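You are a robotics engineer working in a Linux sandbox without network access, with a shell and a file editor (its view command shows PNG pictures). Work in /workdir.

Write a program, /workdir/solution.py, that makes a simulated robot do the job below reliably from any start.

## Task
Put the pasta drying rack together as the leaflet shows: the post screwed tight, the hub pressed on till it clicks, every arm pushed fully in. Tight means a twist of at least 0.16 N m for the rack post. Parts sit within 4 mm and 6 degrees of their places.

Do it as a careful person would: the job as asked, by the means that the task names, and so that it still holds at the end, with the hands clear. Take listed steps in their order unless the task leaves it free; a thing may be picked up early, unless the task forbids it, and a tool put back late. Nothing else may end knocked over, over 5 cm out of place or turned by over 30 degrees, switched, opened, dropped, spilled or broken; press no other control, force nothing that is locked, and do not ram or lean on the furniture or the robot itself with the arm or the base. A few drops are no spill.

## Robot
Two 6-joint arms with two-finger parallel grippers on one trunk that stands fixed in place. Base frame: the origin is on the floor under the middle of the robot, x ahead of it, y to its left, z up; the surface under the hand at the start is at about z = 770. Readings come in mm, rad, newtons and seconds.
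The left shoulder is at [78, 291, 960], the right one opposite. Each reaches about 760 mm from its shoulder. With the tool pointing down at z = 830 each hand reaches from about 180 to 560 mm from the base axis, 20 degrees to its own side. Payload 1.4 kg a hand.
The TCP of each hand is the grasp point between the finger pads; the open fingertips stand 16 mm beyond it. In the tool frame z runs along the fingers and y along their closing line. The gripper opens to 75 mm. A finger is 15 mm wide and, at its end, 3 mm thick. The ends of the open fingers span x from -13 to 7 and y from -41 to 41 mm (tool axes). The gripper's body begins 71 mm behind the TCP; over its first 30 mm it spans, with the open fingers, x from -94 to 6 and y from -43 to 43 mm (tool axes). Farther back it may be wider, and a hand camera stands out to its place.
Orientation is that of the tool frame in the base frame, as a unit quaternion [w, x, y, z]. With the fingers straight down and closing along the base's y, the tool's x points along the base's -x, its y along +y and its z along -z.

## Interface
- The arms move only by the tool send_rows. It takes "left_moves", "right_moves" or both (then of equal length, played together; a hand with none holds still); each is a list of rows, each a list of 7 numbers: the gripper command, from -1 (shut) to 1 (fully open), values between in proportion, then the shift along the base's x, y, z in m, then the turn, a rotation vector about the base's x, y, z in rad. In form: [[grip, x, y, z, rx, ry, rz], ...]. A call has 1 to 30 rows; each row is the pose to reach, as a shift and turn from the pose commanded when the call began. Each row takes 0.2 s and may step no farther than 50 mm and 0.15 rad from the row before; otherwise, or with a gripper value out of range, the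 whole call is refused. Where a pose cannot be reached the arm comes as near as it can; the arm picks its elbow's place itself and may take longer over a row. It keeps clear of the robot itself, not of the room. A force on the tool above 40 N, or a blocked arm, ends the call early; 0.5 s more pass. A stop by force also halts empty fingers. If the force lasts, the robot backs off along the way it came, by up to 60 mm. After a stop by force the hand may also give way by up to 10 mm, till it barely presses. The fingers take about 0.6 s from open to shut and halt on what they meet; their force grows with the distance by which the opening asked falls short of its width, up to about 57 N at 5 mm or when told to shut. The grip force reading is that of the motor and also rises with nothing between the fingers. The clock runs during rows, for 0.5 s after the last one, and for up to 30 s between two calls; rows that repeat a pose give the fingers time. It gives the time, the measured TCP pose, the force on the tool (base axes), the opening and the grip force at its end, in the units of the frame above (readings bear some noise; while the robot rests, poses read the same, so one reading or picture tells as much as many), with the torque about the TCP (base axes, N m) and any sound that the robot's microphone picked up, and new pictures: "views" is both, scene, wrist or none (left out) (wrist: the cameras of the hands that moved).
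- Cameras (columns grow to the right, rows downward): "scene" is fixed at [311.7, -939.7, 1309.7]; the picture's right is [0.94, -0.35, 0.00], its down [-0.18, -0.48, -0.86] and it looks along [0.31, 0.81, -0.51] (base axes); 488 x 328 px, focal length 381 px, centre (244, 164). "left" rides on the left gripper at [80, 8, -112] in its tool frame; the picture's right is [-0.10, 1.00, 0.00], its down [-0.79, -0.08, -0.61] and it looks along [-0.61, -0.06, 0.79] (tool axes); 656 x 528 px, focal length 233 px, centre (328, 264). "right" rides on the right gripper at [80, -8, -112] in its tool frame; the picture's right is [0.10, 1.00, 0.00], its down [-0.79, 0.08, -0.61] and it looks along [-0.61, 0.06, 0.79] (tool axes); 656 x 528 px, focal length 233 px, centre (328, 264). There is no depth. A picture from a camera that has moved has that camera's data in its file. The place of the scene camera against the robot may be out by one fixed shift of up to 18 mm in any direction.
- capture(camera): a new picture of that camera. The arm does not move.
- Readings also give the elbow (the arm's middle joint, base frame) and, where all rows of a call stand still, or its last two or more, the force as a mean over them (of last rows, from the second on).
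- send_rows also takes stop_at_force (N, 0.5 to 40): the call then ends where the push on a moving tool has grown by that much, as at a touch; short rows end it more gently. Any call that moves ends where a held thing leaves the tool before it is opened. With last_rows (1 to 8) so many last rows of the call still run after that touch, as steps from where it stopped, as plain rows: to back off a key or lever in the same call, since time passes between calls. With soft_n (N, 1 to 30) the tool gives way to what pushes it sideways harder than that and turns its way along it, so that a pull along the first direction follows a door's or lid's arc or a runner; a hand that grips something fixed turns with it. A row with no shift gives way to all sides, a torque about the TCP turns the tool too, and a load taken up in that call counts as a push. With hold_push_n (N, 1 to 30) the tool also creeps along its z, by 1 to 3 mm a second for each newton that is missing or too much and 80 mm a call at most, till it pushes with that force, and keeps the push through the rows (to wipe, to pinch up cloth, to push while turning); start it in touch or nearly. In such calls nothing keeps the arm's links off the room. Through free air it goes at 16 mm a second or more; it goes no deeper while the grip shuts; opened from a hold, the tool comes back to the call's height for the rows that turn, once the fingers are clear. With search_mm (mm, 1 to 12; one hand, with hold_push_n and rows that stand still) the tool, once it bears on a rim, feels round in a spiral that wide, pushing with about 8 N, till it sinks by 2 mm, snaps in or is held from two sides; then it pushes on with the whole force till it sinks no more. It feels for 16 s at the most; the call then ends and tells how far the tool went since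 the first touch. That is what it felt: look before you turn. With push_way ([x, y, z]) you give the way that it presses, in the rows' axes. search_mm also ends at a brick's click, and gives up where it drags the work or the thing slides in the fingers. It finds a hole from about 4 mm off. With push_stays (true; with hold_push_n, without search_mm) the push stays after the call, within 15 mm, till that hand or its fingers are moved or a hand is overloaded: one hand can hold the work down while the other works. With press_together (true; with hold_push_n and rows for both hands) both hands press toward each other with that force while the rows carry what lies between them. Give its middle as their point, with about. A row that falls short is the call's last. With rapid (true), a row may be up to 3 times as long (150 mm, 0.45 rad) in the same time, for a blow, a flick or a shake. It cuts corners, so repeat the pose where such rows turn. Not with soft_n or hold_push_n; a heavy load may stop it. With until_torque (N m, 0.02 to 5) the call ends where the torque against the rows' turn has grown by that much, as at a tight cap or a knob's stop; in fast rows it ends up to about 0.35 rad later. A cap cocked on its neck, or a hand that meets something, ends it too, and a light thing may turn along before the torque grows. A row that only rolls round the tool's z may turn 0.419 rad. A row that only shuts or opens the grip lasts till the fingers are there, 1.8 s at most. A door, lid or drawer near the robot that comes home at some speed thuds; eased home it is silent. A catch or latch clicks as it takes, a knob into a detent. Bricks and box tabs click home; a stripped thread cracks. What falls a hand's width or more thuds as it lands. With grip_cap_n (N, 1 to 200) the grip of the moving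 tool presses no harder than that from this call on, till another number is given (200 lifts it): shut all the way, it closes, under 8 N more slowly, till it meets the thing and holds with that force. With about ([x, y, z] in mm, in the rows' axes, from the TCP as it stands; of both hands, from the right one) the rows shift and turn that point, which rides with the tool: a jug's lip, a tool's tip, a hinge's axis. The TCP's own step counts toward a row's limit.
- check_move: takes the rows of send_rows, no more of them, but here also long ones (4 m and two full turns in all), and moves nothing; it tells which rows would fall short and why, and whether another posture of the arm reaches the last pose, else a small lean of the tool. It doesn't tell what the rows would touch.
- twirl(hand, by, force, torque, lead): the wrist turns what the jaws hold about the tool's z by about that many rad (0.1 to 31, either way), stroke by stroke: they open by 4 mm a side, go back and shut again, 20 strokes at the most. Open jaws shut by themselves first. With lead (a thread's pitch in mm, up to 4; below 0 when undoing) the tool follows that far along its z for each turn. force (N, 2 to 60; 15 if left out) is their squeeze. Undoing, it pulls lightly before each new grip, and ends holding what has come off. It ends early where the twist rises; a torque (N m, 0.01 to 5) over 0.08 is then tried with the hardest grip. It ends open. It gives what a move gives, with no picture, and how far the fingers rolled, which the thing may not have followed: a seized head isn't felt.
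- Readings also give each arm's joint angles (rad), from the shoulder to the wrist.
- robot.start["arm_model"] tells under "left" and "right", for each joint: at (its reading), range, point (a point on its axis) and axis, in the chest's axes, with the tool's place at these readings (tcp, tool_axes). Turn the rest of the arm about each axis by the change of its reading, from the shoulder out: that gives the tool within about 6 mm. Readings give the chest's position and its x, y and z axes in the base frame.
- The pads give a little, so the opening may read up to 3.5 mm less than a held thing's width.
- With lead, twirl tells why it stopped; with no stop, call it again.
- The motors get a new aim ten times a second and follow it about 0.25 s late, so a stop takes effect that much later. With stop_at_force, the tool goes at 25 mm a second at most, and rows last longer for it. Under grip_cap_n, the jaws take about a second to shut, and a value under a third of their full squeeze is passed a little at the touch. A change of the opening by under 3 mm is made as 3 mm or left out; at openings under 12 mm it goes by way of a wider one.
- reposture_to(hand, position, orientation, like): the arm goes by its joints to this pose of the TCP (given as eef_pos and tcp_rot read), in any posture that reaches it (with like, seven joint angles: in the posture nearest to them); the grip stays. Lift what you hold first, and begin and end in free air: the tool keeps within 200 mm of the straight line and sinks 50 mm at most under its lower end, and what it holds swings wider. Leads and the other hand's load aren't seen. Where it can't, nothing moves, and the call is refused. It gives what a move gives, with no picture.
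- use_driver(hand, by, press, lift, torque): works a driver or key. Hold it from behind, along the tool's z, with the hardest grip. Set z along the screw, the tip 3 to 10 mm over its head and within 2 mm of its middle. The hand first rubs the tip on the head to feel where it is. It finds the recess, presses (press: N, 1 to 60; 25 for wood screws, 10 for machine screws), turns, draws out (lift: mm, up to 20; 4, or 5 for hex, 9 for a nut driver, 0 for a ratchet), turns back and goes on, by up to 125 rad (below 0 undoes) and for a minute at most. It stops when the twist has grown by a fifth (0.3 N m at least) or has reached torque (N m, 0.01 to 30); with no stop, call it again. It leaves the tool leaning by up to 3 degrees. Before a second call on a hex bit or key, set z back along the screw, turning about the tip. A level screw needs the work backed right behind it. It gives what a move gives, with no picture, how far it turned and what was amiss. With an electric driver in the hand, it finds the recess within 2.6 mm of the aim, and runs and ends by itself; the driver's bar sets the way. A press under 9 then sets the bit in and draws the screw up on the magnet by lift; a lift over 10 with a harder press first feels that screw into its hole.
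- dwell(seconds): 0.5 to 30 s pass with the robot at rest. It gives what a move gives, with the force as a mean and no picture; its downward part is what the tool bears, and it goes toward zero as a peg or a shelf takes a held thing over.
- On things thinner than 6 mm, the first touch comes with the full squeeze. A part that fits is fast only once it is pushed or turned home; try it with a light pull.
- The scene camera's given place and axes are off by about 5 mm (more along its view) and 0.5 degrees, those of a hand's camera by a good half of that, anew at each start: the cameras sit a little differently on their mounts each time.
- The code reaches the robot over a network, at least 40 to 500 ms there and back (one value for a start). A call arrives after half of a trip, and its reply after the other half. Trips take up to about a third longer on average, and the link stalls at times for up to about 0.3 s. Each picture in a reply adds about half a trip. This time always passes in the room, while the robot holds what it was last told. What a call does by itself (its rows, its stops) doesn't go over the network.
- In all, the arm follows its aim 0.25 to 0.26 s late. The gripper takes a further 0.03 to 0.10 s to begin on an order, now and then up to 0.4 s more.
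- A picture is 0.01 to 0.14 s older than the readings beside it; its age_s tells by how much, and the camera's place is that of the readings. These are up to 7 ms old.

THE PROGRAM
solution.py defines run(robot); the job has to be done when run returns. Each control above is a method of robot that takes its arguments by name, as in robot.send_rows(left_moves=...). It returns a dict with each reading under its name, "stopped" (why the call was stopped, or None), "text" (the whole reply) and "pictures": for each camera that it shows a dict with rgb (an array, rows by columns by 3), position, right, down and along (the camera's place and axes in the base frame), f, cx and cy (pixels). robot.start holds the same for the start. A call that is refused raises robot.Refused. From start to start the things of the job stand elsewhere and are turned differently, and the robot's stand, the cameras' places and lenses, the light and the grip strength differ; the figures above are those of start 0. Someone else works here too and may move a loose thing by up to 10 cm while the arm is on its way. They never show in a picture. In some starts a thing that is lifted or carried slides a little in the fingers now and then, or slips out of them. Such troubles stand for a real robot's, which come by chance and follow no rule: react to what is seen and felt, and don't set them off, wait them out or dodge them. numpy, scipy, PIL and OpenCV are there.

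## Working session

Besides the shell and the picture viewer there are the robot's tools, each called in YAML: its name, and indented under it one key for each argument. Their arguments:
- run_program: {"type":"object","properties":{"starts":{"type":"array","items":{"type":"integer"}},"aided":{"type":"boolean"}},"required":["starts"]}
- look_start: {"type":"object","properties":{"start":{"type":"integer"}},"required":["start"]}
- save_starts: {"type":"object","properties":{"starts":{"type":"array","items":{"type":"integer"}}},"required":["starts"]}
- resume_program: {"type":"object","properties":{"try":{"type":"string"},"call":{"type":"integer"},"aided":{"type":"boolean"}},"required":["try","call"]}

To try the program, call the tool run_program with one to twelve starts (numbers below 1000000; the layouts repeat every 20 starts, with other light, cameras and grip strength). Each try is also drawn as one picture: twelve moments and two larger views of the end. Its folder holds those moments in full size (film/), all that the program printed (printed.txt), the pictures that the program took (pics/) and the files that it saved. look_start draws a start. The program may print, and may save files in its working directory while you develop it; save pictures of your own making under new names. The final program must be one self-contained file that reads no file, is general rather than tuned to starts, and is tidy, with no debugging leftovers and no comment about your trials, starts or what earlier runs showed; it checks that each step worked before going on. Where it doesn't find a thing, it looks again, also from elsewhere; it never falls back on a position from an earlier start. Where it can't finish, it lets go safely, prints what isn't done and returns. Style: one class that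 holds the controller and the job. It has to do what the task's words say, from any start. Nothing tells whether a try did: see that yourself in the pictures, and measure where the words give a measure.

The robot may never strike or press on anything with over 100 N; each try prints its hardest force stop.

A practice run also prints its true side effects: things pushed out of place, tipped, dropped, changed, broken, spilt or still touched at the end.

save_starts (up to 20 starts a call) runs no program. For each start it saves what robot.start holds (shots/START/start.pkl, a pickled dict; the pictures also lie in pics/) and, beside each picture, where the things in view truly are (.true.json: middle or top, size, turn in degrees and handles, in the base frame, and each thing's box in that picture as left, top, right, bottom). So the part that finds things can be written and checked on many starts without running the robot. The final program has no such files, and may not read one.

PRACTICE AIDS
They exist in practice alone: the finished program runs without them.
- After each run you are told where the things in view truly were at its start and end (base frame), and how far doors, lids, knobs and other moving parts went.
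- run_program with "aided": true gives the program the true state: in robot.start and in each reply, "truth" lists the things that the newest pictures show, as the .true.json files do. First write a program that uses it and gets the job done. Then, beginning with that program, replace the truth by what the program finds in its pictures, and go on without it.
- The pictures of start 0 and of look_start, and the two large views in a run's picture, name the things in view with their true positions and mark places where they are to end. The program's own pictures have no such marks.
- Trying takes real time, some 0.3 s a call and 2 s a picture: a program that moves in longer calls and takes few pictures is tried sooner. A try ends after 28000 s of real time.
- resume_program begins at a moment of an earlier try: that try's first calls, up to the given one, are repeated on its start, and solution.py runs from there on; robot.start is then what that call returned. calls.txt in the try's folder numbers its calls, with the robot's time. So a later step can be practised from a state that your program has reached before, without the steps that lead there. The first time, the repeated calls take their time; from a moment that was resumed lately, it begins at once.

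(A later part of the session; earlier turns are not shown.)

```bash
cd /workdir && ls && wc -l src/* && cat src/d_arm.py && cat src/e_ctl.py
```

```text
__pycache__
an1.py
an2.py
ctl.py
dbg.py
dev.py
devrack.py
exp.py
geo.py
kin.py
lk.py
mk.sh
mock.py
parts.py
pics
rack.py
runs
sf.py
sf2.py
sf3.py
sf4.py
sf5.py
sf6.py
sf7.py
shots
solution.py
src
start0
sv.py
svd.py
t1.py
t2.py
t3.py
t4.py
t5.py
tmp
vis.py
z.py
  120 src/a_geo.py
  160 src/b_shapes.py
  217 src/c_vis.py
   57 src/d_arm.py
  323 src/e_ctl.py
  245 src/f_see.py
  591 src/g_job.py
    4 src/h_run.py
  150 src/z_dev.py
 1867 total
# ---------------------------------------------------------------- the arms' joints

JOINTS = [0, 1, 3, 4, 5, 6]
STIFFNESS = np.array([80.0, 80.0, 80.0, 11.0, 11.0, 11.0])        # N m per rad
DEAD_BAND = np.array([0.45, 1.4, 0.9, 1.0, 0.85, 0.75]) * DEG     # how far a sliding joint trails its aim
STRETCHED, STRAIGHTEST = 0.245, 0.44                              # the elbow of the stretched arm, and its limit short of that


def make_chain(model, chest):
    chain = Record(at=np.array(model["at"])[JOINTS], points=carry(chest, model["point"])[JOINTS],
                   axes=unit(np.array(model["axis"])[JOINTS]) @ chest[:3, :3].T,
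                   tool=chest @ frame(model["tcp"], axes_from(*model["tool_axes"])))
    chain.low, chain.high = (np.array(model["range"])[JOINTS] + [0.03, -0.03]).T
    chain.low[2] = STRAIGHTEST
    return chain


def links(chain, joints):
    """The tool's pose, and a point and the axis of each joint."""
    moved, points, axes = np.eye(4), [], []
    for point, axis, angle in zip(chain.points, chain.axes, joints - chain.at):
        points.append(moved[:3, :3] @ point + moved[:3, 3])
        axes.append(moved[:3, :3] @ axis)
        swing = turn(axis * angle)
        moved = moved @ frame(point - swing @ point, swing)
    return moved @ chain.tool, np.array(points), np.array(axes)


def forward(chain, joints):
    return links(chain, joints)[0]


def jacobian(chain, joints, point=ZERO):
    """How a point of the tool shifts and the tool turns with each joint."""
    tool, points, axes = links(chain, joints)
    return np.vstack([np.cross(axes, carry(tool, point) - points).T, axes.T])


def solve(chain, pose, seed, low, high):
    """The joints within the limits that come nearest to the pose, and by how many mm they miss it."""
    joints, weight = np.clip(seed, low, high), np.array([1, 1, 1, 200, 200, 200.0])
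    for _ in range(40):
        miss = step_between(forward(chain, joints), pose) * weight
        slopes = np.vstack([jacobian(chain, joints) * weight[:, None], 7 * np.eye(6)])
        step = lsq_linear(slopes, np.r_[miss, ZERO, ZERO], (low - joints, high - joints), method="bvls").x
        joints = np.clip(joints + step * 0.3 / max(np.abs(step).max(), 0.3), low, high)
        if np.abs(step).max() < 3e-4:
            break
    return joints, length(miss)


def poses_between(start, end, pace):
    step = step_between(start, end)
    count = int(max(length(step[:3]), 270 * length(step[3:])) / pace) + 1
    return [nudged(start, step * share) for share in np.arange(1, count + 1) / count]


# ---------------------------------------------------------------- the controller and the job

BOARD_LEVEL, BOARD_THICKNESS = 779.0, 9.5
ROOM = 35.0                                                       # the clearance that a travelling hand tries to keep
MISREAD = np.repeat([0.3, 3.5], 3) * DEG                          # how far a joint may be from its reading
PLAY = 0.4 * DEG                                                  # how far a joint may differ from its corrected reading
CLEAR, LIKELY, FAINT = 0.7, 0.6, 0.35                             # shares of an outline that must be found
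WIDE, NEAR = (14, 9, 6, 4, 2.5, 2), (6, 4, 2.5, 2)                # bands in which edges are sought

# A stance is (distance before a target, height over it, pitch in degrees).
OVERVIEWS = [((550, 320), (80, 230, 74)), ((500, -10), (110, 240, 70)), ((580, 95), (150, 120, 45))]
SEARCH_STANCES = [(80, 200, 72), (130, 200, 62), (180, 200, 55), (120, 300, 55), (200, 300, 45)]
STUD_STANCES = [(90, 66, 40), (120, 75, 35), (160, 90, 30)]
TENON_STANCES = [(130, 7, 25), (160, 15, 30), (200, 20, 25)]
RACK_STANCES = [(110, 70, 45), (160, 70, 45), (200, 70, 35)]

# The holds by which the rack is turned, with their height over the board and the pull that lightens it.
POST_HOLD = Record(height=100.0, pitch=15 * DEG, width=27.0, lift=3.0, tolerance=(5, 20))
KNOB_HOLD = Record(height=POST_SEAT + POST_SHOULDER + KNOB_GRIP + 1, pitch=40 * DEG, width=26.4, lift=4.5, tolerance=(4, 3))
FOOT_TORQUE = 1.0                                                 # N m with which the foot turns on the board
TIGHT = 0.7                                                       # N m: far more than is asked, and than friction can feign
PRESS_REACH, WORK_REACH = 455.0, 495.0                            # the rack from the nearer shoulder: for the hub, for the arms
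HANDY = 450.0                                                     # how far from its shoulder a hand picks things up best
POST_GRIPS = [(88, 90), (96, 86), (102, 82), (98, 82), (101, 80)]  # distance and pitch, such that the camera clears the board
ARM_GRIP = 97.5                                                   # from an arm's nose
ARM_FORCES = (10, 10, 10, 11, 11, 12, 12, 13, 13, 13)
MOST_SETBACKS = 20
OUTWARD = 8 * DEG                                                 # how far the hands at the hub lean apart


class RackBuilder:
    """Controls both arms and does the job. A setback is raised as a RuntimeError, and the step is then tried anew.

    Each part has a parent (the board, a hand or another part) and its local pose in that parent. An arm's true joints
    are its readings, plus an offset found at the outset, plus the slack that its last picture showed.
    """

    def __init__(self, robot):
        self.robot, self.now, self.heard = robot, robot.start, ""
        self.hands = [self.make_hand(index, name, side) for index, (name, side) in enumerate((("left", 1), ("right", -1)))]
        self.board = Record(name="board", parent=None, local=frame(Z * BOARD_LEVEL), kind=Record(middle=ZERO), area=None, cradles=[])
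        names = ["foot", "post", "hub"] + [f"arm {k + 1}" for k in range(8)]
        self.parts = [Record(name=name, kind=KINDS[name.split()[0]], parent=self.board, local=None, lost=True,
                             fast=False, seat=None, troubles=0, misses=0, pushes=0) for name in names]
        self.foot, self.post, self.hub, *self.arms = self.parts
        self.press_place, self.work_place, self.inspected = None, None, False

    def make_hand(self, index, name, side):
        chest = frame(self.now["chest position"], axes_from(*self.now["chest axes"]))
        chain = make_chain(self.now["arm_model"][name], chest)
        tool = pose_from(self.now[name + "_eef_pos"], self.now[name + "_tcp_rot"])
        plumb = solve(chain, tool_frame(chain.points[0] + [300, 0, 100], 0.0, np.pi / 2), chain.at, chain.low, chain.high)[0]
        return Record(name=name, index=index, side=side, chain=chain, base=chain.points[0], plumb=plumb,
                      mount=inverse(tool) @ make_view(self.now["pictures"][name]).pose, offset=np.zeros(6), shift=ZERO,
                      slack=np.zeros(6), aim=None, adrift=True, landing=None, opening=75.0, hold=None)

    def set_offset(self, hand, offset):
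        """The wrist's offsets turn the tool, but the readings are gauged to be right at the TCP when it hangs plumb.

        The larger that shift, the farther from the stretched arm the readings cease to be of use.
        """
        hand.offset = offset
        hand.shift = (forward(hand.chain, hand.plumb) - forward(hand.chain, hand.plumb + offset * np.repeat([0, 1], 3)))[:3, 3]
        hand.chain.low[2] = max(STRAIGHTEST, STRETCHED + 0.02 * abs(hand.shift[0]))

    # ------------------------------------------------------------ where things are

    def call(self, control, **arguments):
        self.now = getattr(self.robot, control)(**arguments)
        self.heard += "".join(line for line in self.now["text"].splitlines() if line.startswith("heard"))

    def joints(self, hand):
        """The joint readings, sharpened by the finer reading of the tool's pose."""
        coarse = np.array(self.now[hand.name + "_joint angles"])[JOINTS]
        tool = pose_from(self.now[hand.name + "_eef_pos"], self.now[hand.name + "_tcp_rot"])
        weight = np.array([8, 8, 8, 1000, 1000, 1000.0])
        miss = step_between(forward(hand.chain, coarse), tool) * weight
        slopes = jacobian(hand.chain, coarse) * weight[:, None]
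        return coarse + np.linalg.solve(slopes.T @ slopes + 1500 ** 2 * np.eye(6), slopes.T @ miss)

    def tool(self, hand, joints=None, slack=None):
        joints, slack = self.joints(hand) if joints is None else joints, hand.slack if slack is None else slack
        return shifted(forward(hand.chain, joints + hand.offset + slack), hand.shift)

    def gap(self, hand):
        return self.now[hand.name + "_finger_gap"]

    def other(self, hand):
        return self.hands[1 - hand.index]

    def by_distance(self, place):
        return sorted(self.hands, key=lambda hand: level_distance(hand.base, place))

    def pose(self, thing, tools=None):
        if thing in self.hands:
            return self.tool(thing) if tools is None else tools[thing.index]
        return thing.local if thing.parent is None else self.pose(thing.parent, tools) @ thing.local

    def middle(self, part):
        return carry(self.pose(part), part.kind.middle)

    def level(self):
        return self.board.local[2, 3]

    def floor(self, place):
        """The height of the board there, or of the table beside it."""
        return self.level() - BOARD_THICKNESS * (not sample(self.board.area, cells_of(place[None, None])).item())

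    def balls(self, part):
        return carry_beads(self.pose(part), part.kind.beads)

    def attach(self, part, parent):
        part.local, part.parent = inverse(self.pose(parent)) @ self.pose(part), parent

    def held(self, hand):
        return next((part for part in self.parts if part.parent is hand), None)

    def rides_on(self, part, thing):
        return part is thing or part in self.parts and self.rides_on(part.parent, thing)

    def known(self):
        lost = [part for part in self.parts if part.lost]
        return [part for part in self.parts if not any(self.rides_on(part, other) for other in lost)]

    def rack(self):
        """The foot with all that has been put onto it."""
        return [part for part in self.parts if self.rides_on(part, self.foot)]

    # ------------------------------------------------------------ reach and room

    def solve(self, hand, pose, seed=None):
        """The joint readings at which the tool comes nearest to the pose, and by how many mm it misses."""
        error = hand.offset + hand.slack
        seed = self.joints(hand) if seed is None else seed
        joints, miss = solve(hand.chain, shifted(pose, -hand.shift), seed + error, hand.chain.low + error, hand.chain.high + error)
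        return joints - error, miss

    def reach(self, hand, pose, seed=None):
        joints, miss = self.solve(hand, pose, seed)
        if miss > 6:
            raise RuntimeError(f"the {hand.name} hand cannot reach {pose[:3, 3].round()}")
        return joints

    def clearance(self, hand, spare=(), opening=None, floor=None):
        """A function that tells how far the hand and its load, at a tool pose, stay from all but the spared things."""
        load, other = self.held(hand), self.other(hand)
        own = [hand_beads(load.kind.width if load else opening or hand.opening)]
        own = np.vstack(own + [carry_beads(load.local, load.kind.beads)] if load else own)
        others = np.vstack([self.balls(part) for part in self.known() if part not in (load, *spare)]
                           + [carry_beads(self.tool(other), hand_beads(other.opening) + [0, 0, 0, 15])] * (other not in spare)
                           + [beads(0, [hand.base])])

        def room(tool):
            balls = carry_beads(tool, own)
            return min(gaps_between(balls, others).min(), (balls[:, 2] - balls[:, 3]).min() - (floor or self.level()))
        return room

    def can_reach(self, hand, *poses, spare=0.1):
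        """Whether the hand reaches the poses with so much to spare before the elbow is stretched or the wrist bent fully back."""
        solutions = (self.solve(hand, pose) for pose in poses)
        return all(miss < 1.5 and min((joints - hand.chain.low)[2:4]) >= spare for joints, miss in solutions)

    def facing(self, hand, target, stance, outward=0.0):
        """The tool's pose in a stance toward the target, swung by so many degrees away from the other hand."""
        distance, height, pitch = stance
        yaw = bearing(target - hand.base) - hand.side * outward * DEG
        return tool_frame(target - distance * heading(yaw) + Z * height, yaw, pitch * DEG)

    def viewpoint(self, hand, target, stances):
        """The first pose in one of the stances toward the target that the hand reaches with room to spare, or None."""
        room = self.clearance(hand)
        poses = (self.facing(hand, target, stance, outward) for stance in stances for outward in (15, 30, 0, 45))
        return next((pose for pose in poses if room(pose) > 15 and self.can_reach(hand, pose)), None)

    # ------------------------------------------------------------ moves

    def take_command(self, hand):
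        """Gives the arm an aim that is known exactly: the pose in which it stands."""
        hand.aim = np.clip(self.joints(hand), hand.chain.low, hand.chain.high)
        pose = forward(hand.chain, hand.aim)
        try:
            self.call("reposture_to", hand=hand.name, position=pose[:3, 3].tolist(), like=np.insert(hand.aim, 2, 0).tolist(),
                      orientation=np.roll(Rotation.from_matrix(pose[:3, :3]).as_quat(), 1).tolist())
            hand.adrift = False
        except self.robot.Refused:
            hand.adrift = True

    def play(self, *tracks, may_stop=False, **options):
        """Plays (hand, joint aims) tracks of equal length together, adding rows wherever a step is too long."""
        tracks = [(hand, np.clip([hand.aim, *aims], hand.chain.low, hand.chain.high)) for hand, aims in tracks]
        marks, times = np.arange(len(tracks[0][1])), []
        for k in marks[:-1]:
            steps = [step_between(forward(hand.chain, aims[k]), forward(hand.chain, aims[k + 1])) for hand, aims in tracks]
            pieces = int(max(max(length(step[:3]) / 44, length(step[3:]) / 0.135) for step in steps)) + 1
            times += list(k + np.arange(1, pieces + 1) / pieces)
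        for first in range(0, len(times), 30):
            moves = {}
            for hand, aims in tracks:
                start = forward(hand.chain, hand.aim)
                rows = np.column_stack([np.interp(times[first:first + 30], marks, column) for column in aims.T])
                steps = np.array([step_between(start, forward(hand.chain, row)) for row in rows]) / [1000, 1000, 1000, 1, 1, 1]
                moves[hand.name + "_moves"] = np.insert(steps, 0, hand.opening / 37.5 - 1, axis=1).tolist()
                hand.aim = rows[-1]
            self.call("send_rows", **moves, **options)
            trouble = self.now["stopped"] or ("out of reach" in self.now["text"] and "a row was out of reach")
            if trouble:
                for hand, _ in tracks:
                    self.take_command(hand)
                if may_stop:
                    return False
                raise RuntimeError(trouble)
        return True

    def set_opening(self, hand, opening):
        if min(opening, 75.0) != hand.opening:
            hand.opening = min(opening, 75.0)
            self.play((hand, [hand.aim]))

    def give(self, hand, joints, force=ZERO, torque=ZERO, point=ZERO):
        """How far the joints give when the hand exerts a force (N) at a point of the tool, and a torque (N m)."""
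        return jacobian(hand.chain, joints + hand.offset, point).T @ np.r_[force / 1000, torque] / STIFFNESS

    def twist(self, hand):
        """The torque about the upright through the TCP that the strain in the joints stands for."""
        joints = self.joints(hand)
        likely = np.array([0.004, 0.004, 0.004, 0.3, 0.3, 2.0])
        slopes = jacobian(hand.chain, joints + hand.offset).T * likely / (STIFFNESS * DEAD_BAND)[:, None]
        return likely[5] * np.linalg.solve(slopes.T @ slopes + np.eye(6), slopes.T @ ((hand.aim - joints) / DEAD_BAND))[5]

    def neutral(self, hand, joints):
        """The aim at which the joints would rest there under the hand's load, were there no friction."""
        load = self.held(hand)
        return joints + self.give(hand, joints, Z * load.kind.weight, point=carry(load.local, load.kind.middle)) if load else joints

    def relax(self, *hands):
        self.play(*[(hand, [self.neutral(hand, self.joints(hand))] * 2) for hand in hands])

    def follow(self, hand, path, **wrench):
        """Takes the joints along the path, leading each by its dead band while it moves."""
        reached, lead, aims = self.joints(hand), np.zeros(6), []
        for joints in path:
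            moving = np.abs(joints - reached) > 0.15 * DEG
            lead, reached = np.where(moving, np.sign(joints - reached), lead), np.where(moving, joints, reached)
            aims.append(self.neutral(hand, joints) + lead * DEAD_BAND + self.give(hand, joints, **wrench))
        self.play((hand, aims + [aims[-1]] * 2 + [self.neutral(hand, path[-1])]))

    def move(self, hand, *poses, pace=25.0, **wrench):
        """Takes the tool through the poses in straight lines, as far as it reaches."""
        path, start = [self.joints(hand)], self.tool(hand)
        for end in poses:
            for pose in poses_between(start, end, pace):
                path.append(self.solve(hand, pose, path[-1])[0])
            start = end
        self.follow(hand, path[1:-1] + [(path[-2] + path[-1]) / 2, path[-1]], **wrench)

    def withdraw(self, hand, distance):
        tool = self.tool(hand)
        self.move(hand, shifted(tool, -distance * tool[:3, 2]))

    def travel(self, hand, goal):
        """Takes the tool to the goal by the shortest way that keeps clear of the parts and of the other hand."""
        if hand.adrift:
            self.take_command(hand)
        hand.landing, room = None, self.clearance(hand)
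        nodes = [self.joints(hand), self.reach(hand, goal)]
        for joints, pose in zip(list(nodes), (self.tool(hand), goal)):
            back = 90 * unit((hand.base - pose[:3, 3]) * [1, 1, 0])
            up = Z * max(60.0, self.level() + 300 - pose[2, 3])
            nodes += [self.solve(hand, shifted(pose, shift), joints)[0] for shift in (Z * 70, up, back + Z * 40, back + up)]
        nodes.append(self.solve(hand, self.resting(hand))[0])

        def leg(start, end):
            step = step_between(self.tool(hand, nodes[start]), self.tool(hand, nodes[end]))
            count = int(max(length(step[:3]) / 32, length(step[3:]) / 0.12, np.abs(nodes[end] - nodes[start]).max() / 0.15)) + 1
            return np.linspace(nodes[start], nodes[end], count + 1)

        costs, least = np.zeros((2, len(nodes), len(nodes)))
        for start, end in zip(*np.triu_indices(len(nodes), 1)):
            rooms = np.array([room(self.tool(hand, joints)) for joints in leg(start, end)])
            costs[start, end] = len(rooms) + np.sum((np.maximum(ROOM - rooms, 0) / 6) ** 2)
            least[start, end] = least[end, start] = rooms.min()
        following = shortest_path(costs, directed=False, indices=1, return_predecessors=True)[1]
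        path, start = [], 0
        while start != 1:
            if least[start, following[start]] < min(3, room(self.tool(hand)), room(goal)) - 3:
                raise RuntimeError(f"the {hand.name} hand has no clear way to {goal[:3, 3].round()}")
            path += list(leg(start, following[start]))
            start = following[start]
        self.follow(hand, path[1:-1] + [(path[-2] + path[-1]) / 2, path[-1]])

    def resting(self, hand):
        return tool_frame(np.array([330, hand.side * 380, self.level() + 230]), 0.0, 65 * DEG)

    def park(self, hand):
        if length(self.tool(hand)[:3, 3] - self.resting(hand)[:3, 3]) > 40:
            self.travel(hand, self.resting(hand))

    def land(self, hand, goal, way, beyond=0.0):
        """Runs up to the goal along the way, and beyond it, with every joint sliding so that friction acts alike each time.

        What the joints fall short of a goal in free air is made up for in the landings that follow.
        """
        start = self.joints(hand)
        there, past = (self.reach(hand, shifted(goal, way * distance)) for distance in (0, beyond))
        run_up = there - self.solve(hand, shifted(goal, -15 * way), there)[0]
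        gain = 0.6 if hand.landing else 1.0
        hand.landing = hand.landing or Record(sides=np.where(run_up < -0.3 * DEG, -1.0, 1.0), fix=np.zeros(6))
        sides = hand.landing.sides
        back = there - sides * np.maximum(np.abs(run_up), np.repeat([0.8, 1.6], 3) * DEG)
        aims = [self.neutral(hand, start + (back - start) * share) + np.sign(back - start) * DEAD_BAND for share in (0.5, 1, 1, 1)]
        aims += [self.neutral(hand, joints) + sides * DEAD_BAND for joints in [*np.linspace(back, there, 5), (there + past) / 2, past, past]]
        self.play((hand, aims + hand.landing.fix))
        if not beyond:
            hand.landing.fix = hand.landing.fix + gain * (past - self.joints(hand))

    def land_within(self, hand, goal, way, tolerance):
        """Lands up to three times, till the TCP is within the (level, upright) tolerance of the goal."""
        for _ in range(3):
            miss = self.tool(hand)[:3, 3] - goal[:3, 3]
            if length(miss[:2]) > tolerance[0] or abs(miss[2]) > tolerance[1]:
                self.land(hand, goal, way)
```

```bash
cd /workdir && cat src/f_see.py
```

```text
    # ------------------------------------------------------------ seeing

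    def shoot(self, *hands):
        """New pictures from these hands, with the state of both hands at that moment."""
        self.play(*[(hand, [hand.aim]) for hand in hands], views="wrist")
        return Record(views=[(hand, make_view(self.now["pictures"][hand.name])) for hand in hands],
                      joints=[self.joints(hand) for hand in self.hands], slack=[hand.slack for hand in self.hands],
                      grippers=[gripper_shape(self.gap(hand)) for hand in self.hands])

    def tools_at(self, moment):
        return [self.tool(*state) for state in zip(self.hands, moment.joints, moment.slack)]

    def camera_at(self, moment):
        hand = moment.views[0][0]
        return self.tools_at(moment)[hand.index] @ hand.mount

    def adjust(self, moments, measured, loose, widths, play=PLAY, misread=0.0):
        """Fits the joints and the loose (thing, doubt) pairs to the edges of the measured parts.

        Nothing changes until the result's accept() is called.
        """
        parts = measured + [part for part in self.known() if part not in measured]
        shots = [(k, hand, view) for k, moment in enumerate(moments) for hand, view in moment.views]
        spread = np.zeros((1 + len(moments), 2, 6))
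        spread[0] = misread
        for k, hand, _ in shots:
            spread[1 + k, hand.index] = play
        spread = np.vstack([spread.reshape(-1, 6)] + [amount for _, amount in loose])
        state = np.vstack([hand.offset for hand in self.hands] + [moment.slack for moment in moments] + [np.zeros((len(loose), 6))])
        free, before = spread > 0, [thing.local for thing, _ in loose]

        def apply(x):
            values = state.copy()
            values[free] = x
            values = iter(values)
            for hand in self.hands:
                self.set_offset(hand, next(values))
            for moment in moments:
                moment.slack = [next(values), next(values)]
            for (thing, _), local in zip(loose, before):
                thing.local = varied(local, next(values), thing.kind.middle)

        def place(x):
            apply(x)
            tools = [self.tools_at(moment) for moment in moments]
            return np.array([inverse(tools[k][hand.index] @ hand.mount) @ np.array([self.pose(part, tools[k]) for part in parts] + tools[k])
                             for k, hand, _ in shots])

        shapes = [[part.kind.shape for part in parts] + moments[k].grippers for k, _, _ in shots]
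        result = fit([view for _, _, view in shots], shapes, len(measured), place, spread[free], widths, state[free])
        result.accept, result.undo = lambda: apply(result.x), lambda: apply(state[free])
        result.undo()
        return result

    def slide_to_ends(self, moment, part, amount):
        """Moves the part along its axis to where its outline fits best, if its ends are found there."""
        local, shifts, fits, scores = part.local, np.arange(-part.kind.slide, part.kind.slide + 1, 4.0), [], []
        if part.parent in self.parts:
            shifts = shifts[shifts >= min(0, self.depth(part) - part.seat.depth - 2)]
        for shift in shifts:
            part.local = local @ frame(Z * shift)
            fits.append(self.adjust([moment], [part], [(part, amount)], (9, 5, 2.5), 0.0))
            misses = fits[-1].shown[0] - fits[-1].matched[0] + fits[-1].ends_shown[0]
            scores.append(fits[-1].ends_matched[0] - 0.4 * misses - 2 * bool(shift))
        best, part.local = fits[np.argmax(scores)], local
        if has_ends(best, 0):
            best.accept()

    def look(self, hands, loose, widths=NEAR, measured=None, least=FAINT):
        """Measures the loose (part, doubt) pairs in new pictures, and returns those parts that it didn't recognise.

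        Until the first of them fits, it is also tried from the edges of its doubt. And as a part's sides fit wherever
        it has slid along its axis, ends that are not found are sought along it.
        """
        moment, measured, (subject, amount) = self.shoot(*hands), measured or self.known(), loose[0]
        families = np.array([[self.rides_on(part, thing) for part in measured] for thing, _ in loose])
        steps = [np.zeros(6)] + [far * step for far in (3, -3, 7, -7) for step in np.diag(amount)[[5, 4, 3, 0, 1]] if step.any()]
        local, first = subject.local, self.adjust([moment], measured, loose, widths)
        best = first
        for step in steps:
            if share_found(best, families)[0] < CLEAR:
                subject.local = varied(local, step, subject.kind.middle)
                result = self.adjust([moment], measured, [(thing, 2 * spread) for thing, spread in loose], WIDE)
                if share_found(result, families)[0] > share_found(best, families)[0] + 0.03:
                    best = result
        sliding = [(part, spread) for part, spread in loose if spread[2] > 0.6]
        for part, spread in sliding:
            if not has_ends(best, measured.index(part)):
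                best.accept()
                self.slide_to_ends(moment, part, spread)
                best = self.adjust([moment], measured, loose, NEAR)
        first.undo()
        unseen = [part for (part, _), share in zip(loose, share_found(best, families)) if share <= least]
        unseen += [part for part, _ in sliding if best.ends_matched[measured.index(part)] < 0.3 * best.ends_shown[measured.index(part)] - 1]
        if subject not in unseen:
            best.accept()
            for hand in hands:
                hand.slack = moment.slack[hand.index]
        return unseen

    def check_way_round(self, hand):
        """From afar the post's tenon is easily missed, so a close look asks whether the post fits better end for end."""
        moment, local, fits = self.shoot(hand), self.post.local, []
        for pose in (local @ frame(Z * POST_SHOULDER, turn(X * np.pi)), local):
            self.post.local = pose
            fits.append(self.adjust([moment], [self.post], [(self.post, self.post.kind.loose)], WIDE))
        reversed_score, score = (2 * result.matched[0] - result.shown[0] for result in fits)
        if reversed_score > score + 5:
            fits[0].accept()
            raise RuntimeError("the post lies the other way round")

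    def confirm(self, hands, loose, widths=NEAR, measured=None):
        """Looks, and gives a part up as lost if it is neither seen in its place nor in a hand."""
        for part in self.look(hands, loose, widths, measured):
            part.lost = part.parent is self.board
            raise RuntimeError(f"the {part.name} is not seen where it should be")

    def plan_at(self, moment, height, slant=1.9):
        hand, view = moment.views[0]
        tool, gripper = self.tools_at(moment)[hand.index], moment.grippers[hand.index]
        return plan_of(view, tool @ hand.mount, tool, gripper, self.level() + height, slant)

    def is_taken(self, part, eye):
        """Whether the part would lie mostly inside another one, or be just one of its own kind as the eye sees it."""
        balls = self.balls(part)
        inside = np.zeros(len(balls), bool)
        for other in self.known():
            others = self.balls(other)
            if other.kind is part.kind and other.parent is self.board:
                others[:, :3] = eye + (others[:, :3] - eye) * (balls[:, 2].mean() - eye[2]) / (others[:, 2:3] - eye[2])
            inside |= gaps_between(balls, others).min(axis=1) < -balls[:, 3] / 2
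        return inside.mean() > 0.4

    def sight(self, moment, part, fallen):
        """Poses in which the lost part's outline fits a patch of its stuff in the picture, each with the share that fits and the eye.

        A part that may have fallen is also sought farther out, tilted, and on top of something.
        """
        kind, last, slack, sightings = part.kind, part.local, moment.slack, []
        plan, eye = self.plan_at(moment, kind.height, 2.5 if fallen else 1.9), self.camera_at(moment)[:3, 3]
        for _, place, yaw in find_patches(plan, kind)[:12] if plan else []:
            if part is self.foot and last is not None:
                yaw = bearing(last[:3, 0])
            rises = (0, 15) if fallen and kind.fallen.any() else (0,)
            for angle, rise, widths in product(yaw + np.array(kind.yaws) * DEG, rises, (WIDE, NEAR)):
                ray = eye - Z * self.level() - place
                part.local = lying(kind, place + ray * rise / ray[2], angle, kind.height)
                if not self.is_taken(part, eye):
                    result = self.adjust([moment], [part], [(part, 2 * kind.loose + fallen * kind.fallen)], widths, 0.7 * PLAY)
                    result.accept()
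                    sightings.append((likeness(result, 0), part.local, eye))
                    moment.slack = slack
        part.local = last
        return sightings

    def spot_lost(self, moments, fallen=False):
        for kind in KINDS.values():
            lost = [part for part in self.parts if part.lost and part.kind is kind]
            sightings = [one for moment in moments for one in self.sight(moment, lost[0], fallen)] if lost else []
            for share, local, eye in sorted(sightings, key=lambda one: -one[0]):
                if lost and share > kind.sure:
                    part, last = lost[0], lost[0].local
                    part.local = local
                    if self.is_taken(part, eye):
                        part.local = last
                    else:
                        lost.pop(0).lost = False

    def calibrate_mount(self, hand, moments):
        """Finds how the camera sits on the hand from the outline of the open fingers."""
        views = [view for moment in moments for owner, view in moment.views if owner is hand]
        result = fit(views, [[OPEN_FINGERS]] * len(views), 1, lambda x: np.array([[inverse(nudged(hand.mount, x))]] * len(views)),
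                     doubt(2.5, 2.5, 2.5, 0.25, 0.25, 0.25), WIDE)
        hand.mount = nudged(hand.mount, result.x)

    def calibrate_roughly(self, moments):
        """Finds the joints' offsets with which the rays to the landmarks of the room meet."""
        landmarks = [find_landmarks(view, moment.grippers[hand.index], inverse(hand.mount))
                     for moment in moments for hand, view in moment.views]
        pairs = [(a, b, shared_rays(landmarks[a], landmarks[b])) for a, b in combinations(range(len(moments)), 2)]

        def misses(guess):
            for hand, offset in zip(self.hands, guess.reshape(2, 6)):
                self.set_offset(hand, offset)
            cameras = [self.camera_at(moment) for moment in moments]
            return np.concatenate([ray_misses(cameras[a], cameras[b], rays) for a, b, rays in pairs])

        offsets = np.zeros(12)
        for scale in np.geomspace(10, 0.5, 12):
            offsets = settle(misses, offsets, np.tile(MISREAD, 2), 0.5, [scale] * 3, 1.0)[0]
        misses(offsets)

    def calibrate_finely(self, moments):
        """Finds the parts in the pictures, and fits them and the joints' offsets to all the pictures at once."""
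        self.spot_lost(moments)
        parts = self.known()
        if parts:
            loose = [(part, part.kind.loose) for part in parts] + [(self.board, doubt(z=3))]
            result = self.adjust(moments, parts, loose, WIDE, 0.7 * PLAY, MISREAD)
            result.accept()
            for part, share in zip(parts, share_found(result, np.eye(len(parts)))):
                part.lost = share < LIKELY

    def survey(self):
        """Looks over the work area with both hands, corrects their cameras and joints by it, and finds the parts."""
        moments = []
        for hand in self.hands:
            self.take_command(hand)
        for hand in self.hands:
            for (x, y), stance in OVERVIEWS:
                self.travel(hand, self.facing(hand, np.array([x, hand.side * y, self.level()]), stance))
                moments.append(self.shoot(hand))
            self.park(hand)
            self.calibrate_mount(hand, moments)
        self.calibrate_roughly(moments)
        for _ in range(3):
            self.calibrate_finely(moments)
        self.board.area = board_area([self.plan_at(moment, 0) for moment in moments])
        self.search(fallen=False)
        self.board.cradles = [self.balls(part) + [0, 0, 0, 12] for part in self.known() if part.kind.lies]

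    def search(self, fallen):
        """Looks for the lost parts, first where they were last and then all over the work area."""
        targets = [self.middle(part) for part in self.parts if part.lost and part.local is not None]
        targets += [np.array([x, side * y, 0.0]) for (x, y), _ in OVERVIEWS for side in (-1, 1)]
        for target in targets:
            for hand in self.by_distance(target):
                if not any(part.lost for part in self.parts):
                    return
                pose = self.viewpoint(hand, np.r_[target[:2], self.level()], SEARCH_STANCES)
                if pose is not None and not self.held(hand):
                    self.travel(hand, pose)
                    self.take_stock(self.shoot(hand), fallen)
                    self.park(hand)

    def take_stock(self, moment, fallen):
        """Checks the loose parts that the picture shows well, and looks in it for the lost ones."""
        parts = self.known()
        if parts:
            result = self.adjust([moment], parts, [], WIDE)
            result.accept()
            for part, shown, matched in zip(parts, result.shown, result.matched):
                part.lost = part.parent is self.board and shown > 30 and matched < 0.2 * shown
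        self.spot_lost([moment], fallen)
```

```bash
cd /workdir && sed -n 1,300p src/g_job.py
```

```text
    # ------------------------------------------------------------ picking up and joining

    def close_on(self, hand, width):
        self.set_opening(hand, 0.0)
        if abs(self.gap(hand) - width) > 3.5:
            raise RuntimeError(f"the {hand.name} fingers stand {self.gap(hand):.1f} mm apart instead of {width:.1f}")

    def grasp(self, hand, part, grip):
        """Closes the hand on the part; the grip is the tool's pose in the part."""
        def above(height):
            return shifted(self.pose(part) @ grip, Z * height)

        self.set_opening(hand, part.kind.opening)
        self.travel(hand, above(42))
        self.confirm([hand], [(part, part.kind.loose)], WIDE, [part])
        if part is self.post:
            self.check_way_round(hand)
        self.land_within(hand, above(14), -Z, (4, 4))
        self.confirm([hand], [(part, part.kind.loose / 3)], NEAR, [part])
        self.land_within(hand, above(0), -Z, (3, 3))
        self.close_on(hand, part.kind.width)
        self.attach(part, hand)

    def fetch(self, hand, part, grip):
        part.seat, part.troubles, part.misses = None, 0, part.misses + 1
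        self.grasp(hand, part, grip)
        self.move(hand, shifted(self.tool(hand), Z * 40))
        self.confirm([hand], [(part, part.kind.slip)], WIDE, [part])

    def free_room(self, part):
        """How far each cell of the plan is from the board's edge and from all that lies on it but the part."""
        free = cv2.dilate(self.board.area, np.ones((9, 9), np.uint8))
        loose = [self.balls(other) for other in self.known() if other.parent is self.board and other is not part]
        for ball in np.vstack(loose + self.board.cradles):
            cv2.circle(free, cells_of(ball[:3]).round().astype(int).tolist(), int(ball[3] / CELL) + 1, 0, -1)
        return cv2.distanceTransform(free, cv2.DIST_L2, 5) * CELL

    def resting_places(self, hand, part):
        """Poses in which the part would lie clear of all else, the handiest to take it from first."""
        kind, free, places, options = part.kind, self.free_room(part), PLAN[::6, ::6].reshape(-1, 3), []
        radius, away = kind.beads[0, 3], (places - hand.base).T
        for yaw in np.arange(0, 360, 15) * DEG:
            under = carry(lying(kind, ZERO, yaw, radius), kind.beads[:, :3])
            room = sample(free, cells_of(places[:, None] + under)).min(axis=1) - radius
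            cost = np.abs(np.hypot(*away[:2]) - HANDY) + 80 * np.abs(wrap(yaw - bearing(away), kind.period)) + 6 * np.maximum(30 - room, 0)
            options += [(cost[k], places[k], yaw) for k in np.flatnonzero(room > 8)]
        return [lying(kind, place + Z * self.level(), yaw, radius) for _, place, yaw in sorted(options, key=lambda option: option[0])]

    def put_down(self, hand):
        """Lays the held part on the handiest free spot of the board that this grip allows."""
        part, room = self.held(hand), self.clearance(hand)
        for pose in self.resting_places(hand, part):
            goal = pose @ inverse(part.local)
            goal = shifted(goal, Z * max(0.0, self.level() - carry(goal, fingertips(part.kind.opening))[:, 2].min()))
            if goal[2, 2] < 0.1 and room(shifted(goal, Z * 10)) > 5 and self.can_reach(hand, goal, shifted(goal, Z * 40)):
                self.travel(hand, shifted(goal, Z * 40))
                self.land_within(hand, goal, -Z, (15, 3))
                self.set_opening(hand, part.kind.opening)
                self.attach(part, self.board)
                self.move(hand, shifted(self.tool(hand), Z * 45))
                return
        raise RuntimeError(f"there is no place to lay the {part.name} down")

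    def mouth(self, seat):
        return self.pose(self.owner(seat)) @ seat.mouth

    def owner(self, seat):
        return self.foot if seat is STUD else self.post if seat is TENON else self.hub

    def depth(self, part):
        return -carry(inverse(self.mouth(part.seat)), self.pose(part)[:3, 3])[2]

    def presenting(self, hand, local, mouth, height):
        """The tool's pose that puts a part, held in that way, on the mouth's axis and so far before it."""
        axes = tool_frame(ZERO, bearing(mouth[:3, 3] - hand.base), 45 * DEG)[:3, :3]
        axes = turn_onto(axes @ local[:3, 2], mouth[:3, 2]) @ axes
        return frame(carry(mouth, Z * height) - axes @ local[:3, 3], axes)

    def can_take(self, hand, part, grip):
        tool = self.pose(part) @ grip
        room = self.clearance(hand, [part, self.other(hand)], part.kind.opening, self.floor(tool[:3, 3]))
        return room(tool) > 0 and self.can_reach(hand, tool) and self.solve(hand, shifted(tool, Z * 40))[1] < 1.5

    def can_bring(self, hand, part, grip):
        """Whether the hand, with that grip, reaches the part's seat; a hole is turned toward the hand for it."""
        if part in self.arms:
            mouth = frame(self.pose(self.hub)[:3, 3], turn(Z * self.toward(hand))) @ HOLES[0].mouth
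        else:
            mouth = self.mouth(STUD if part is self.post else TENON)
        return self.can_reach(hand, *[self.presenting(hand, inverse(grip), mouth, height) for height in (30, -15)])

    def rod_grip(self, part, distance, pitch, sense, roll=0):
        """A grip so far from a lying rod's origin, heading along its z (sense 1) or against it, with the fingertips just clear."""
        rolled = frame(ZERO, turn(Z * roll * DEG))
        grip = rolled @ inverse(rod_frame(ZERO, 0.0)) @ tool_frame(X * distance, 0.0 if sense > 0 else np.pi, pitch * DEG)
        tool = self.pose(part) @ grip
        lift = (self.floor(tool[:3, 3]) + 1 - carry(tool, fingertips(part.kind.opening))[:, 2].min()) / np.cos(roll * DEG)
        return shifted(grip, -rolled[:3, 0] * np.clip(lift, 4.0 * (part in self.arms or tool[2, 3] > self.level() + 27), 12.0))

    def knob_grip(self, hand, pitch, outward):
        return inverse(self.pose(self.hub)) @ self.facing(hand, carry(self.pose(self.hub), Z * KNOB_GRIP), (0, 0, pitch), outward)

    def working_grips(self, hand, part):
        """The grips with which the part is put into its seat, the best first. An arm's nose is its end farther from the hand."""
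        if part is self.hub:
            return [self.knob_grip(hand, pitch, outward) for pitch in (56, 48, 40, 30) for outward in (0, -20, 20)]
        if part is self.post:
            return [self.rod_grip(part, distance, pitch, 1) for distance, pitch in POST_GRIPS]
        if self.pose(part)[:2, 2] @ (self.middle(part) - hand.base)[:2] > 0:
            part.local = part.local @ frame(Z * ARM_LENGTH, turn(X * np.pi))
        return [self.rod_grip(part, distance, pitch, -1) for distance in (ARM_GRIP, 82, 112) for pitch in (45, 52, 38)]

    def any_grips(self, hand, part):
        if part is self.hub:
            return [self.knob_grip(hand, pitch, outward) for outward in (0, -30, 30, -60, 60) for pitch in (56, 75, 40, 25)]
        return [self.rod_grip(part, part.kind.middle[2] * share, pitch, sense, roll) for roll in (0, -15, 15, -25, 25)
                for pitch in (90, 70, 50, 30) for share in (1, 0.65, 1.35, 0.3, 1.7) for sense in (1, -1)]

    def find_grip(self, parts, working):
        """The first of the loose parts that a hand can take, with that hand and a grip; a new grip each time it is asked for."""
        for rank, part in product((0, 1), parts):
            hand = self.by_distance(self.middle(part) if part in self.arms or not working else self.centre())[rank]
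            grips = (grip for grip in (self.working_grips if working else self.any_grips)(hand, part)
                     if self.can_take(hand, part, grip) and (not working or self.can_bring(hand, part, grip)))
            grips = list(islice(grips, part.misses + 1))
            if grips:
                return hand, part, grips[part.misses % len(grips)]
        return None

    def choose(self, parts):
        """A hand, one of the loose parts and a working grip. If none lies well for that, one is laid down anew."""
        for _ in range(3):
            choice = self.find_grip(parts, True)
            if choice:
                return choice
            choice = self.find_grip(parts, False)
            if not choice:
                break
            for hand in self.hands:
                self.retire(hand)
            self.fetch(*choice)
            self.put_down(choice[0])
            choice[1].misses = 0
        for part in parts:
            part.lost = True
        raise RuntimeError(f"no hand can take the {parts[0].name} as it lies")

    def observe(self, hand, target, stances):
        """Brings a free hand to where its camera sees the target."""
        pose = self.viewpoint(hand, target, stances)
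        if pose is None:
            raise RuntimeError(f"the {hand.name} hand finds no place to look from")
        self.travel(hand, pose)

    def look_at_joint(self, part, share, widths=NEAR):
        """The (part, doubt) pairs and the other terms of a look with both cameras at a part near its seat."""
        return self.hands, [(part, share * part.kind.slip), (self.foot, share * doubt(5, 5, 0, 0, 0, 3))], widths, self.rack() + [part]

    def push(self, hand, forces):
        """Pushes the held part into its seat with each force in turn, and yields its depth after each.

        A hand that holds the rack pushes back, so that the rack doesn't tip.
        """
        part, holder = self.held(hand), self.other(hand)
        mouth, rest = self.mouth(part.seat), self.joints(holder)
        for force in forces:
            joints = self.reach(hand, self.presenting(hand, part.local, mouth, -3 - min(self.depth(part), part.seat.depth)))
            lead = self.give(hand, joints, -force * mouth[:3, 2], point=part.local[:3, 3])
            tracks = [(hand, [self.neutral(hand, joints) + hand.landing.fix + lead] * 2)]
            if holder.hold:
                tracks.append((holder, [rest + self.give(holder, rest, 0.8 * force * mouth[:3, 2])] * 2))
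            pushing = self.play(*tracks, may_stop=True)
            self.check_grip(hand)
            yield self.depth(part) - pushing * part.kind.spring * force
            if not pushing:
                return

    def check_grip(self, hand):
        if self.is_empty(hand):
            raise RuntimeError(f"the {self.held(hand).name} has left the fingers")

    def is_empty(self, hand):
        return self.gap(hand) < self.held(hand).kind.width - 4

    def ease(self, hand):
        self.relax(*[one for one in self.hands if one is hand or one.hold])

    def enter(self, hand, seat, stances=()):
        """Lines the held part up with the seat and starts it in."""
        part = self.held(hand)
        part.seat = seat

        def before(height, aside=ZERO):
            return self.presenting(hand, part.local, self.mouth(seat) @ frame(aside), height)

        for first in (True, False, False):
            if first or length(before(30)[:3, 3] - self.tool(hand)[:3, 3]) > 20:
                self.travel(hand, before(30))
                if stances and first:
                    self.observe(self.other(hand), self.mouth(seat)[:3, 3], stances)
                self.confirm(*self.look_at_joint(part, 1.0, WIDE))
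            if self.is_in_seat(part):
                return
        self.land(hand, before(16), -self.mouth(seat)[:3, 2])
        for aside in [ZERO] * 3 + [1.2 * heading(angle * DEG) for angle in (0, 180, 90, 270)]:
            way = -self.mouth(seat)[:3, 2]
            self.land(hand, before(5, aside), way)
            planned = self.tool(hand, self.reach(hand, before(5)))
            self.confirm(*self.look_at_joint(part, 0.4))
            if length(before(5)[:3, 3] - planned[:3, 3]) > 4:
                continue
            self.land(hand, before(1, aside), way, beyond=3.5)
            if any(depth > 3.5 for depth in self.push(hand, part.kind.entry)):
                return
            self.ease(hand)
            self.move(hand, before(10))
        raise RuntimeError(f"the {part.name} does not go into its seat")

    def release(self, hand):
        """Leaves the held part in its seat, and draws the hand back."""
        part = self.held(hand)
        self.ease(hand)
        self.attach(part, self.owner(part.seat))
        self.set_opening(hand, part.kind.opening + 10)
        self.withdraw(hand, 55)

    # ------------------------------------------------------------ turning the rack

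    def centre(self):
        return self.pose(self.foot)[:3, 3]

    def around(self, hold, yaw, shift=ZERO):
        return tool_frame(self.centre() + shift + Z * hold.height, yaw, hold.pitch)

    def span(self, hand, hold, shift=ZERO):
        """The yaws, in rising order, at which the hand can hold the rack."""
        room, middle, yaws = self.clearance(hand, [self.foot, self.post, self.hub]), bearing(self.centre() - hand.base), []
        for angles in (range(0, 75, 5), range(-5, -75, -5)):
            for yaw in middle + np.array(angles) * DEG:
                pose = self.around(hold, yaw, shift)
                if room(pose) < 5 or not self.can_reach(hand, pose, spare=0.25):
                    break
                yaws.append(yaw)
        if len(yaws) < 3:
            raise RuntimeError(f"the {hand.name} hand has no room to turn the rack")
        return sorted(yaws)

    def swing(self, hand, start, yaw, shift=ZERO, **wrench):
        """Swings the tool from a pose round the post till it is at the yaw, and shifts it on the way."""
        angle, arm = wrap(yaw - yaw_of(start)), (start[:3, 3] - self.centre()) * [1, 1, 0]
        arm = arm - start[:3, 1] * (arm @ start[:3, 1])
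        shares = np.linspace(0, 1, int(abs(angle) / (7.4 * DEG)) + 2)[1:]
        poses = [nudged(start, np.r_[turn(Z * angle * share) @ arm - arm + shift * share, Z * angle * share]) for share in shares]
        self.move(hand, *poses, pace=60, **wrench)

    def see_rack(self, hands):
        self.confirm(hands, [(self.foot, doubt(4, 4, 0, 0, 0, 5 * self.hub.fast))], WIDE, self.rack())

    def take_hold(self, hand, hold, yaw):
        """Closes the hand on the rack at that yaw."""
        self.set_opening(hand, 62.0)
        if not hand.hold:
            entries = [self.around(hold, one) for one in sorted(self.span(hand, hold), key=lambda one: abs(one - yaw))]
            entries = [shifted(pose, -50 * pose[:3, 2]) for pose in entries]
            self.travel(hand, next((pose for pose in entries if self.can_reach(hand, pose)), entries[0]))
            self.see_rack([hand])
            self.move(hand, self.around(hold, yaw_of(self.tool(hand))), pace=15)
        hand.hold, hand.landing = hold, None
        self.swing(hand, self.around(hold, yaw_of(self.tool(hand))), yaw)
        self.see_rack([hand])
        self.land_within(hand, self.around(hold, yaw), self.tool(hand)[:3, 2], hold.tolerance)
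        self.close_on(hand, hold.width)

    def stroke(self, hand, yaw, shift):
        """Turns the post clockwise till the hand is at the yaw, leading it aside by the shift, and returns the twist that it met.

        Once the post is tight the foot turns along, and while it does, it slides freely.
        """
        hold, before = hand.hold, self.tool(hand)
        wrench = dict(force=Z * hold.lift + shift / 25, torque=-Z * FOOT_TORQUE) if self.post.fast else dict(force=-Z * 1.5)
        self.swing(hand, before, yaw, shift, **wrench)
        twist = -self.twist(hand)
        self.relax(hand)
        if self.post.fast or twist > TIGHT:
            after = self.tool(hand)
            self.foot.local = nudged(self.foot.local, np.r_[after[:2, 3] - before[:2, 3], ZERO, wrap(yaw_of(after) - yaw_of(before))])
        return twist

    def let_go(self, hand):
        if hand.hold:
            self.set_opening(hand, 70.0)
            hand.hold = None
            self.withdraw(hand, 55)

    def retire(self, hand):
        self.let_go(hand)
        self.park(hand)

    def place_for_rack(self, cost):
        """The cheapest place to which the foot can slide without leaving the board or meeting anything."""
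```

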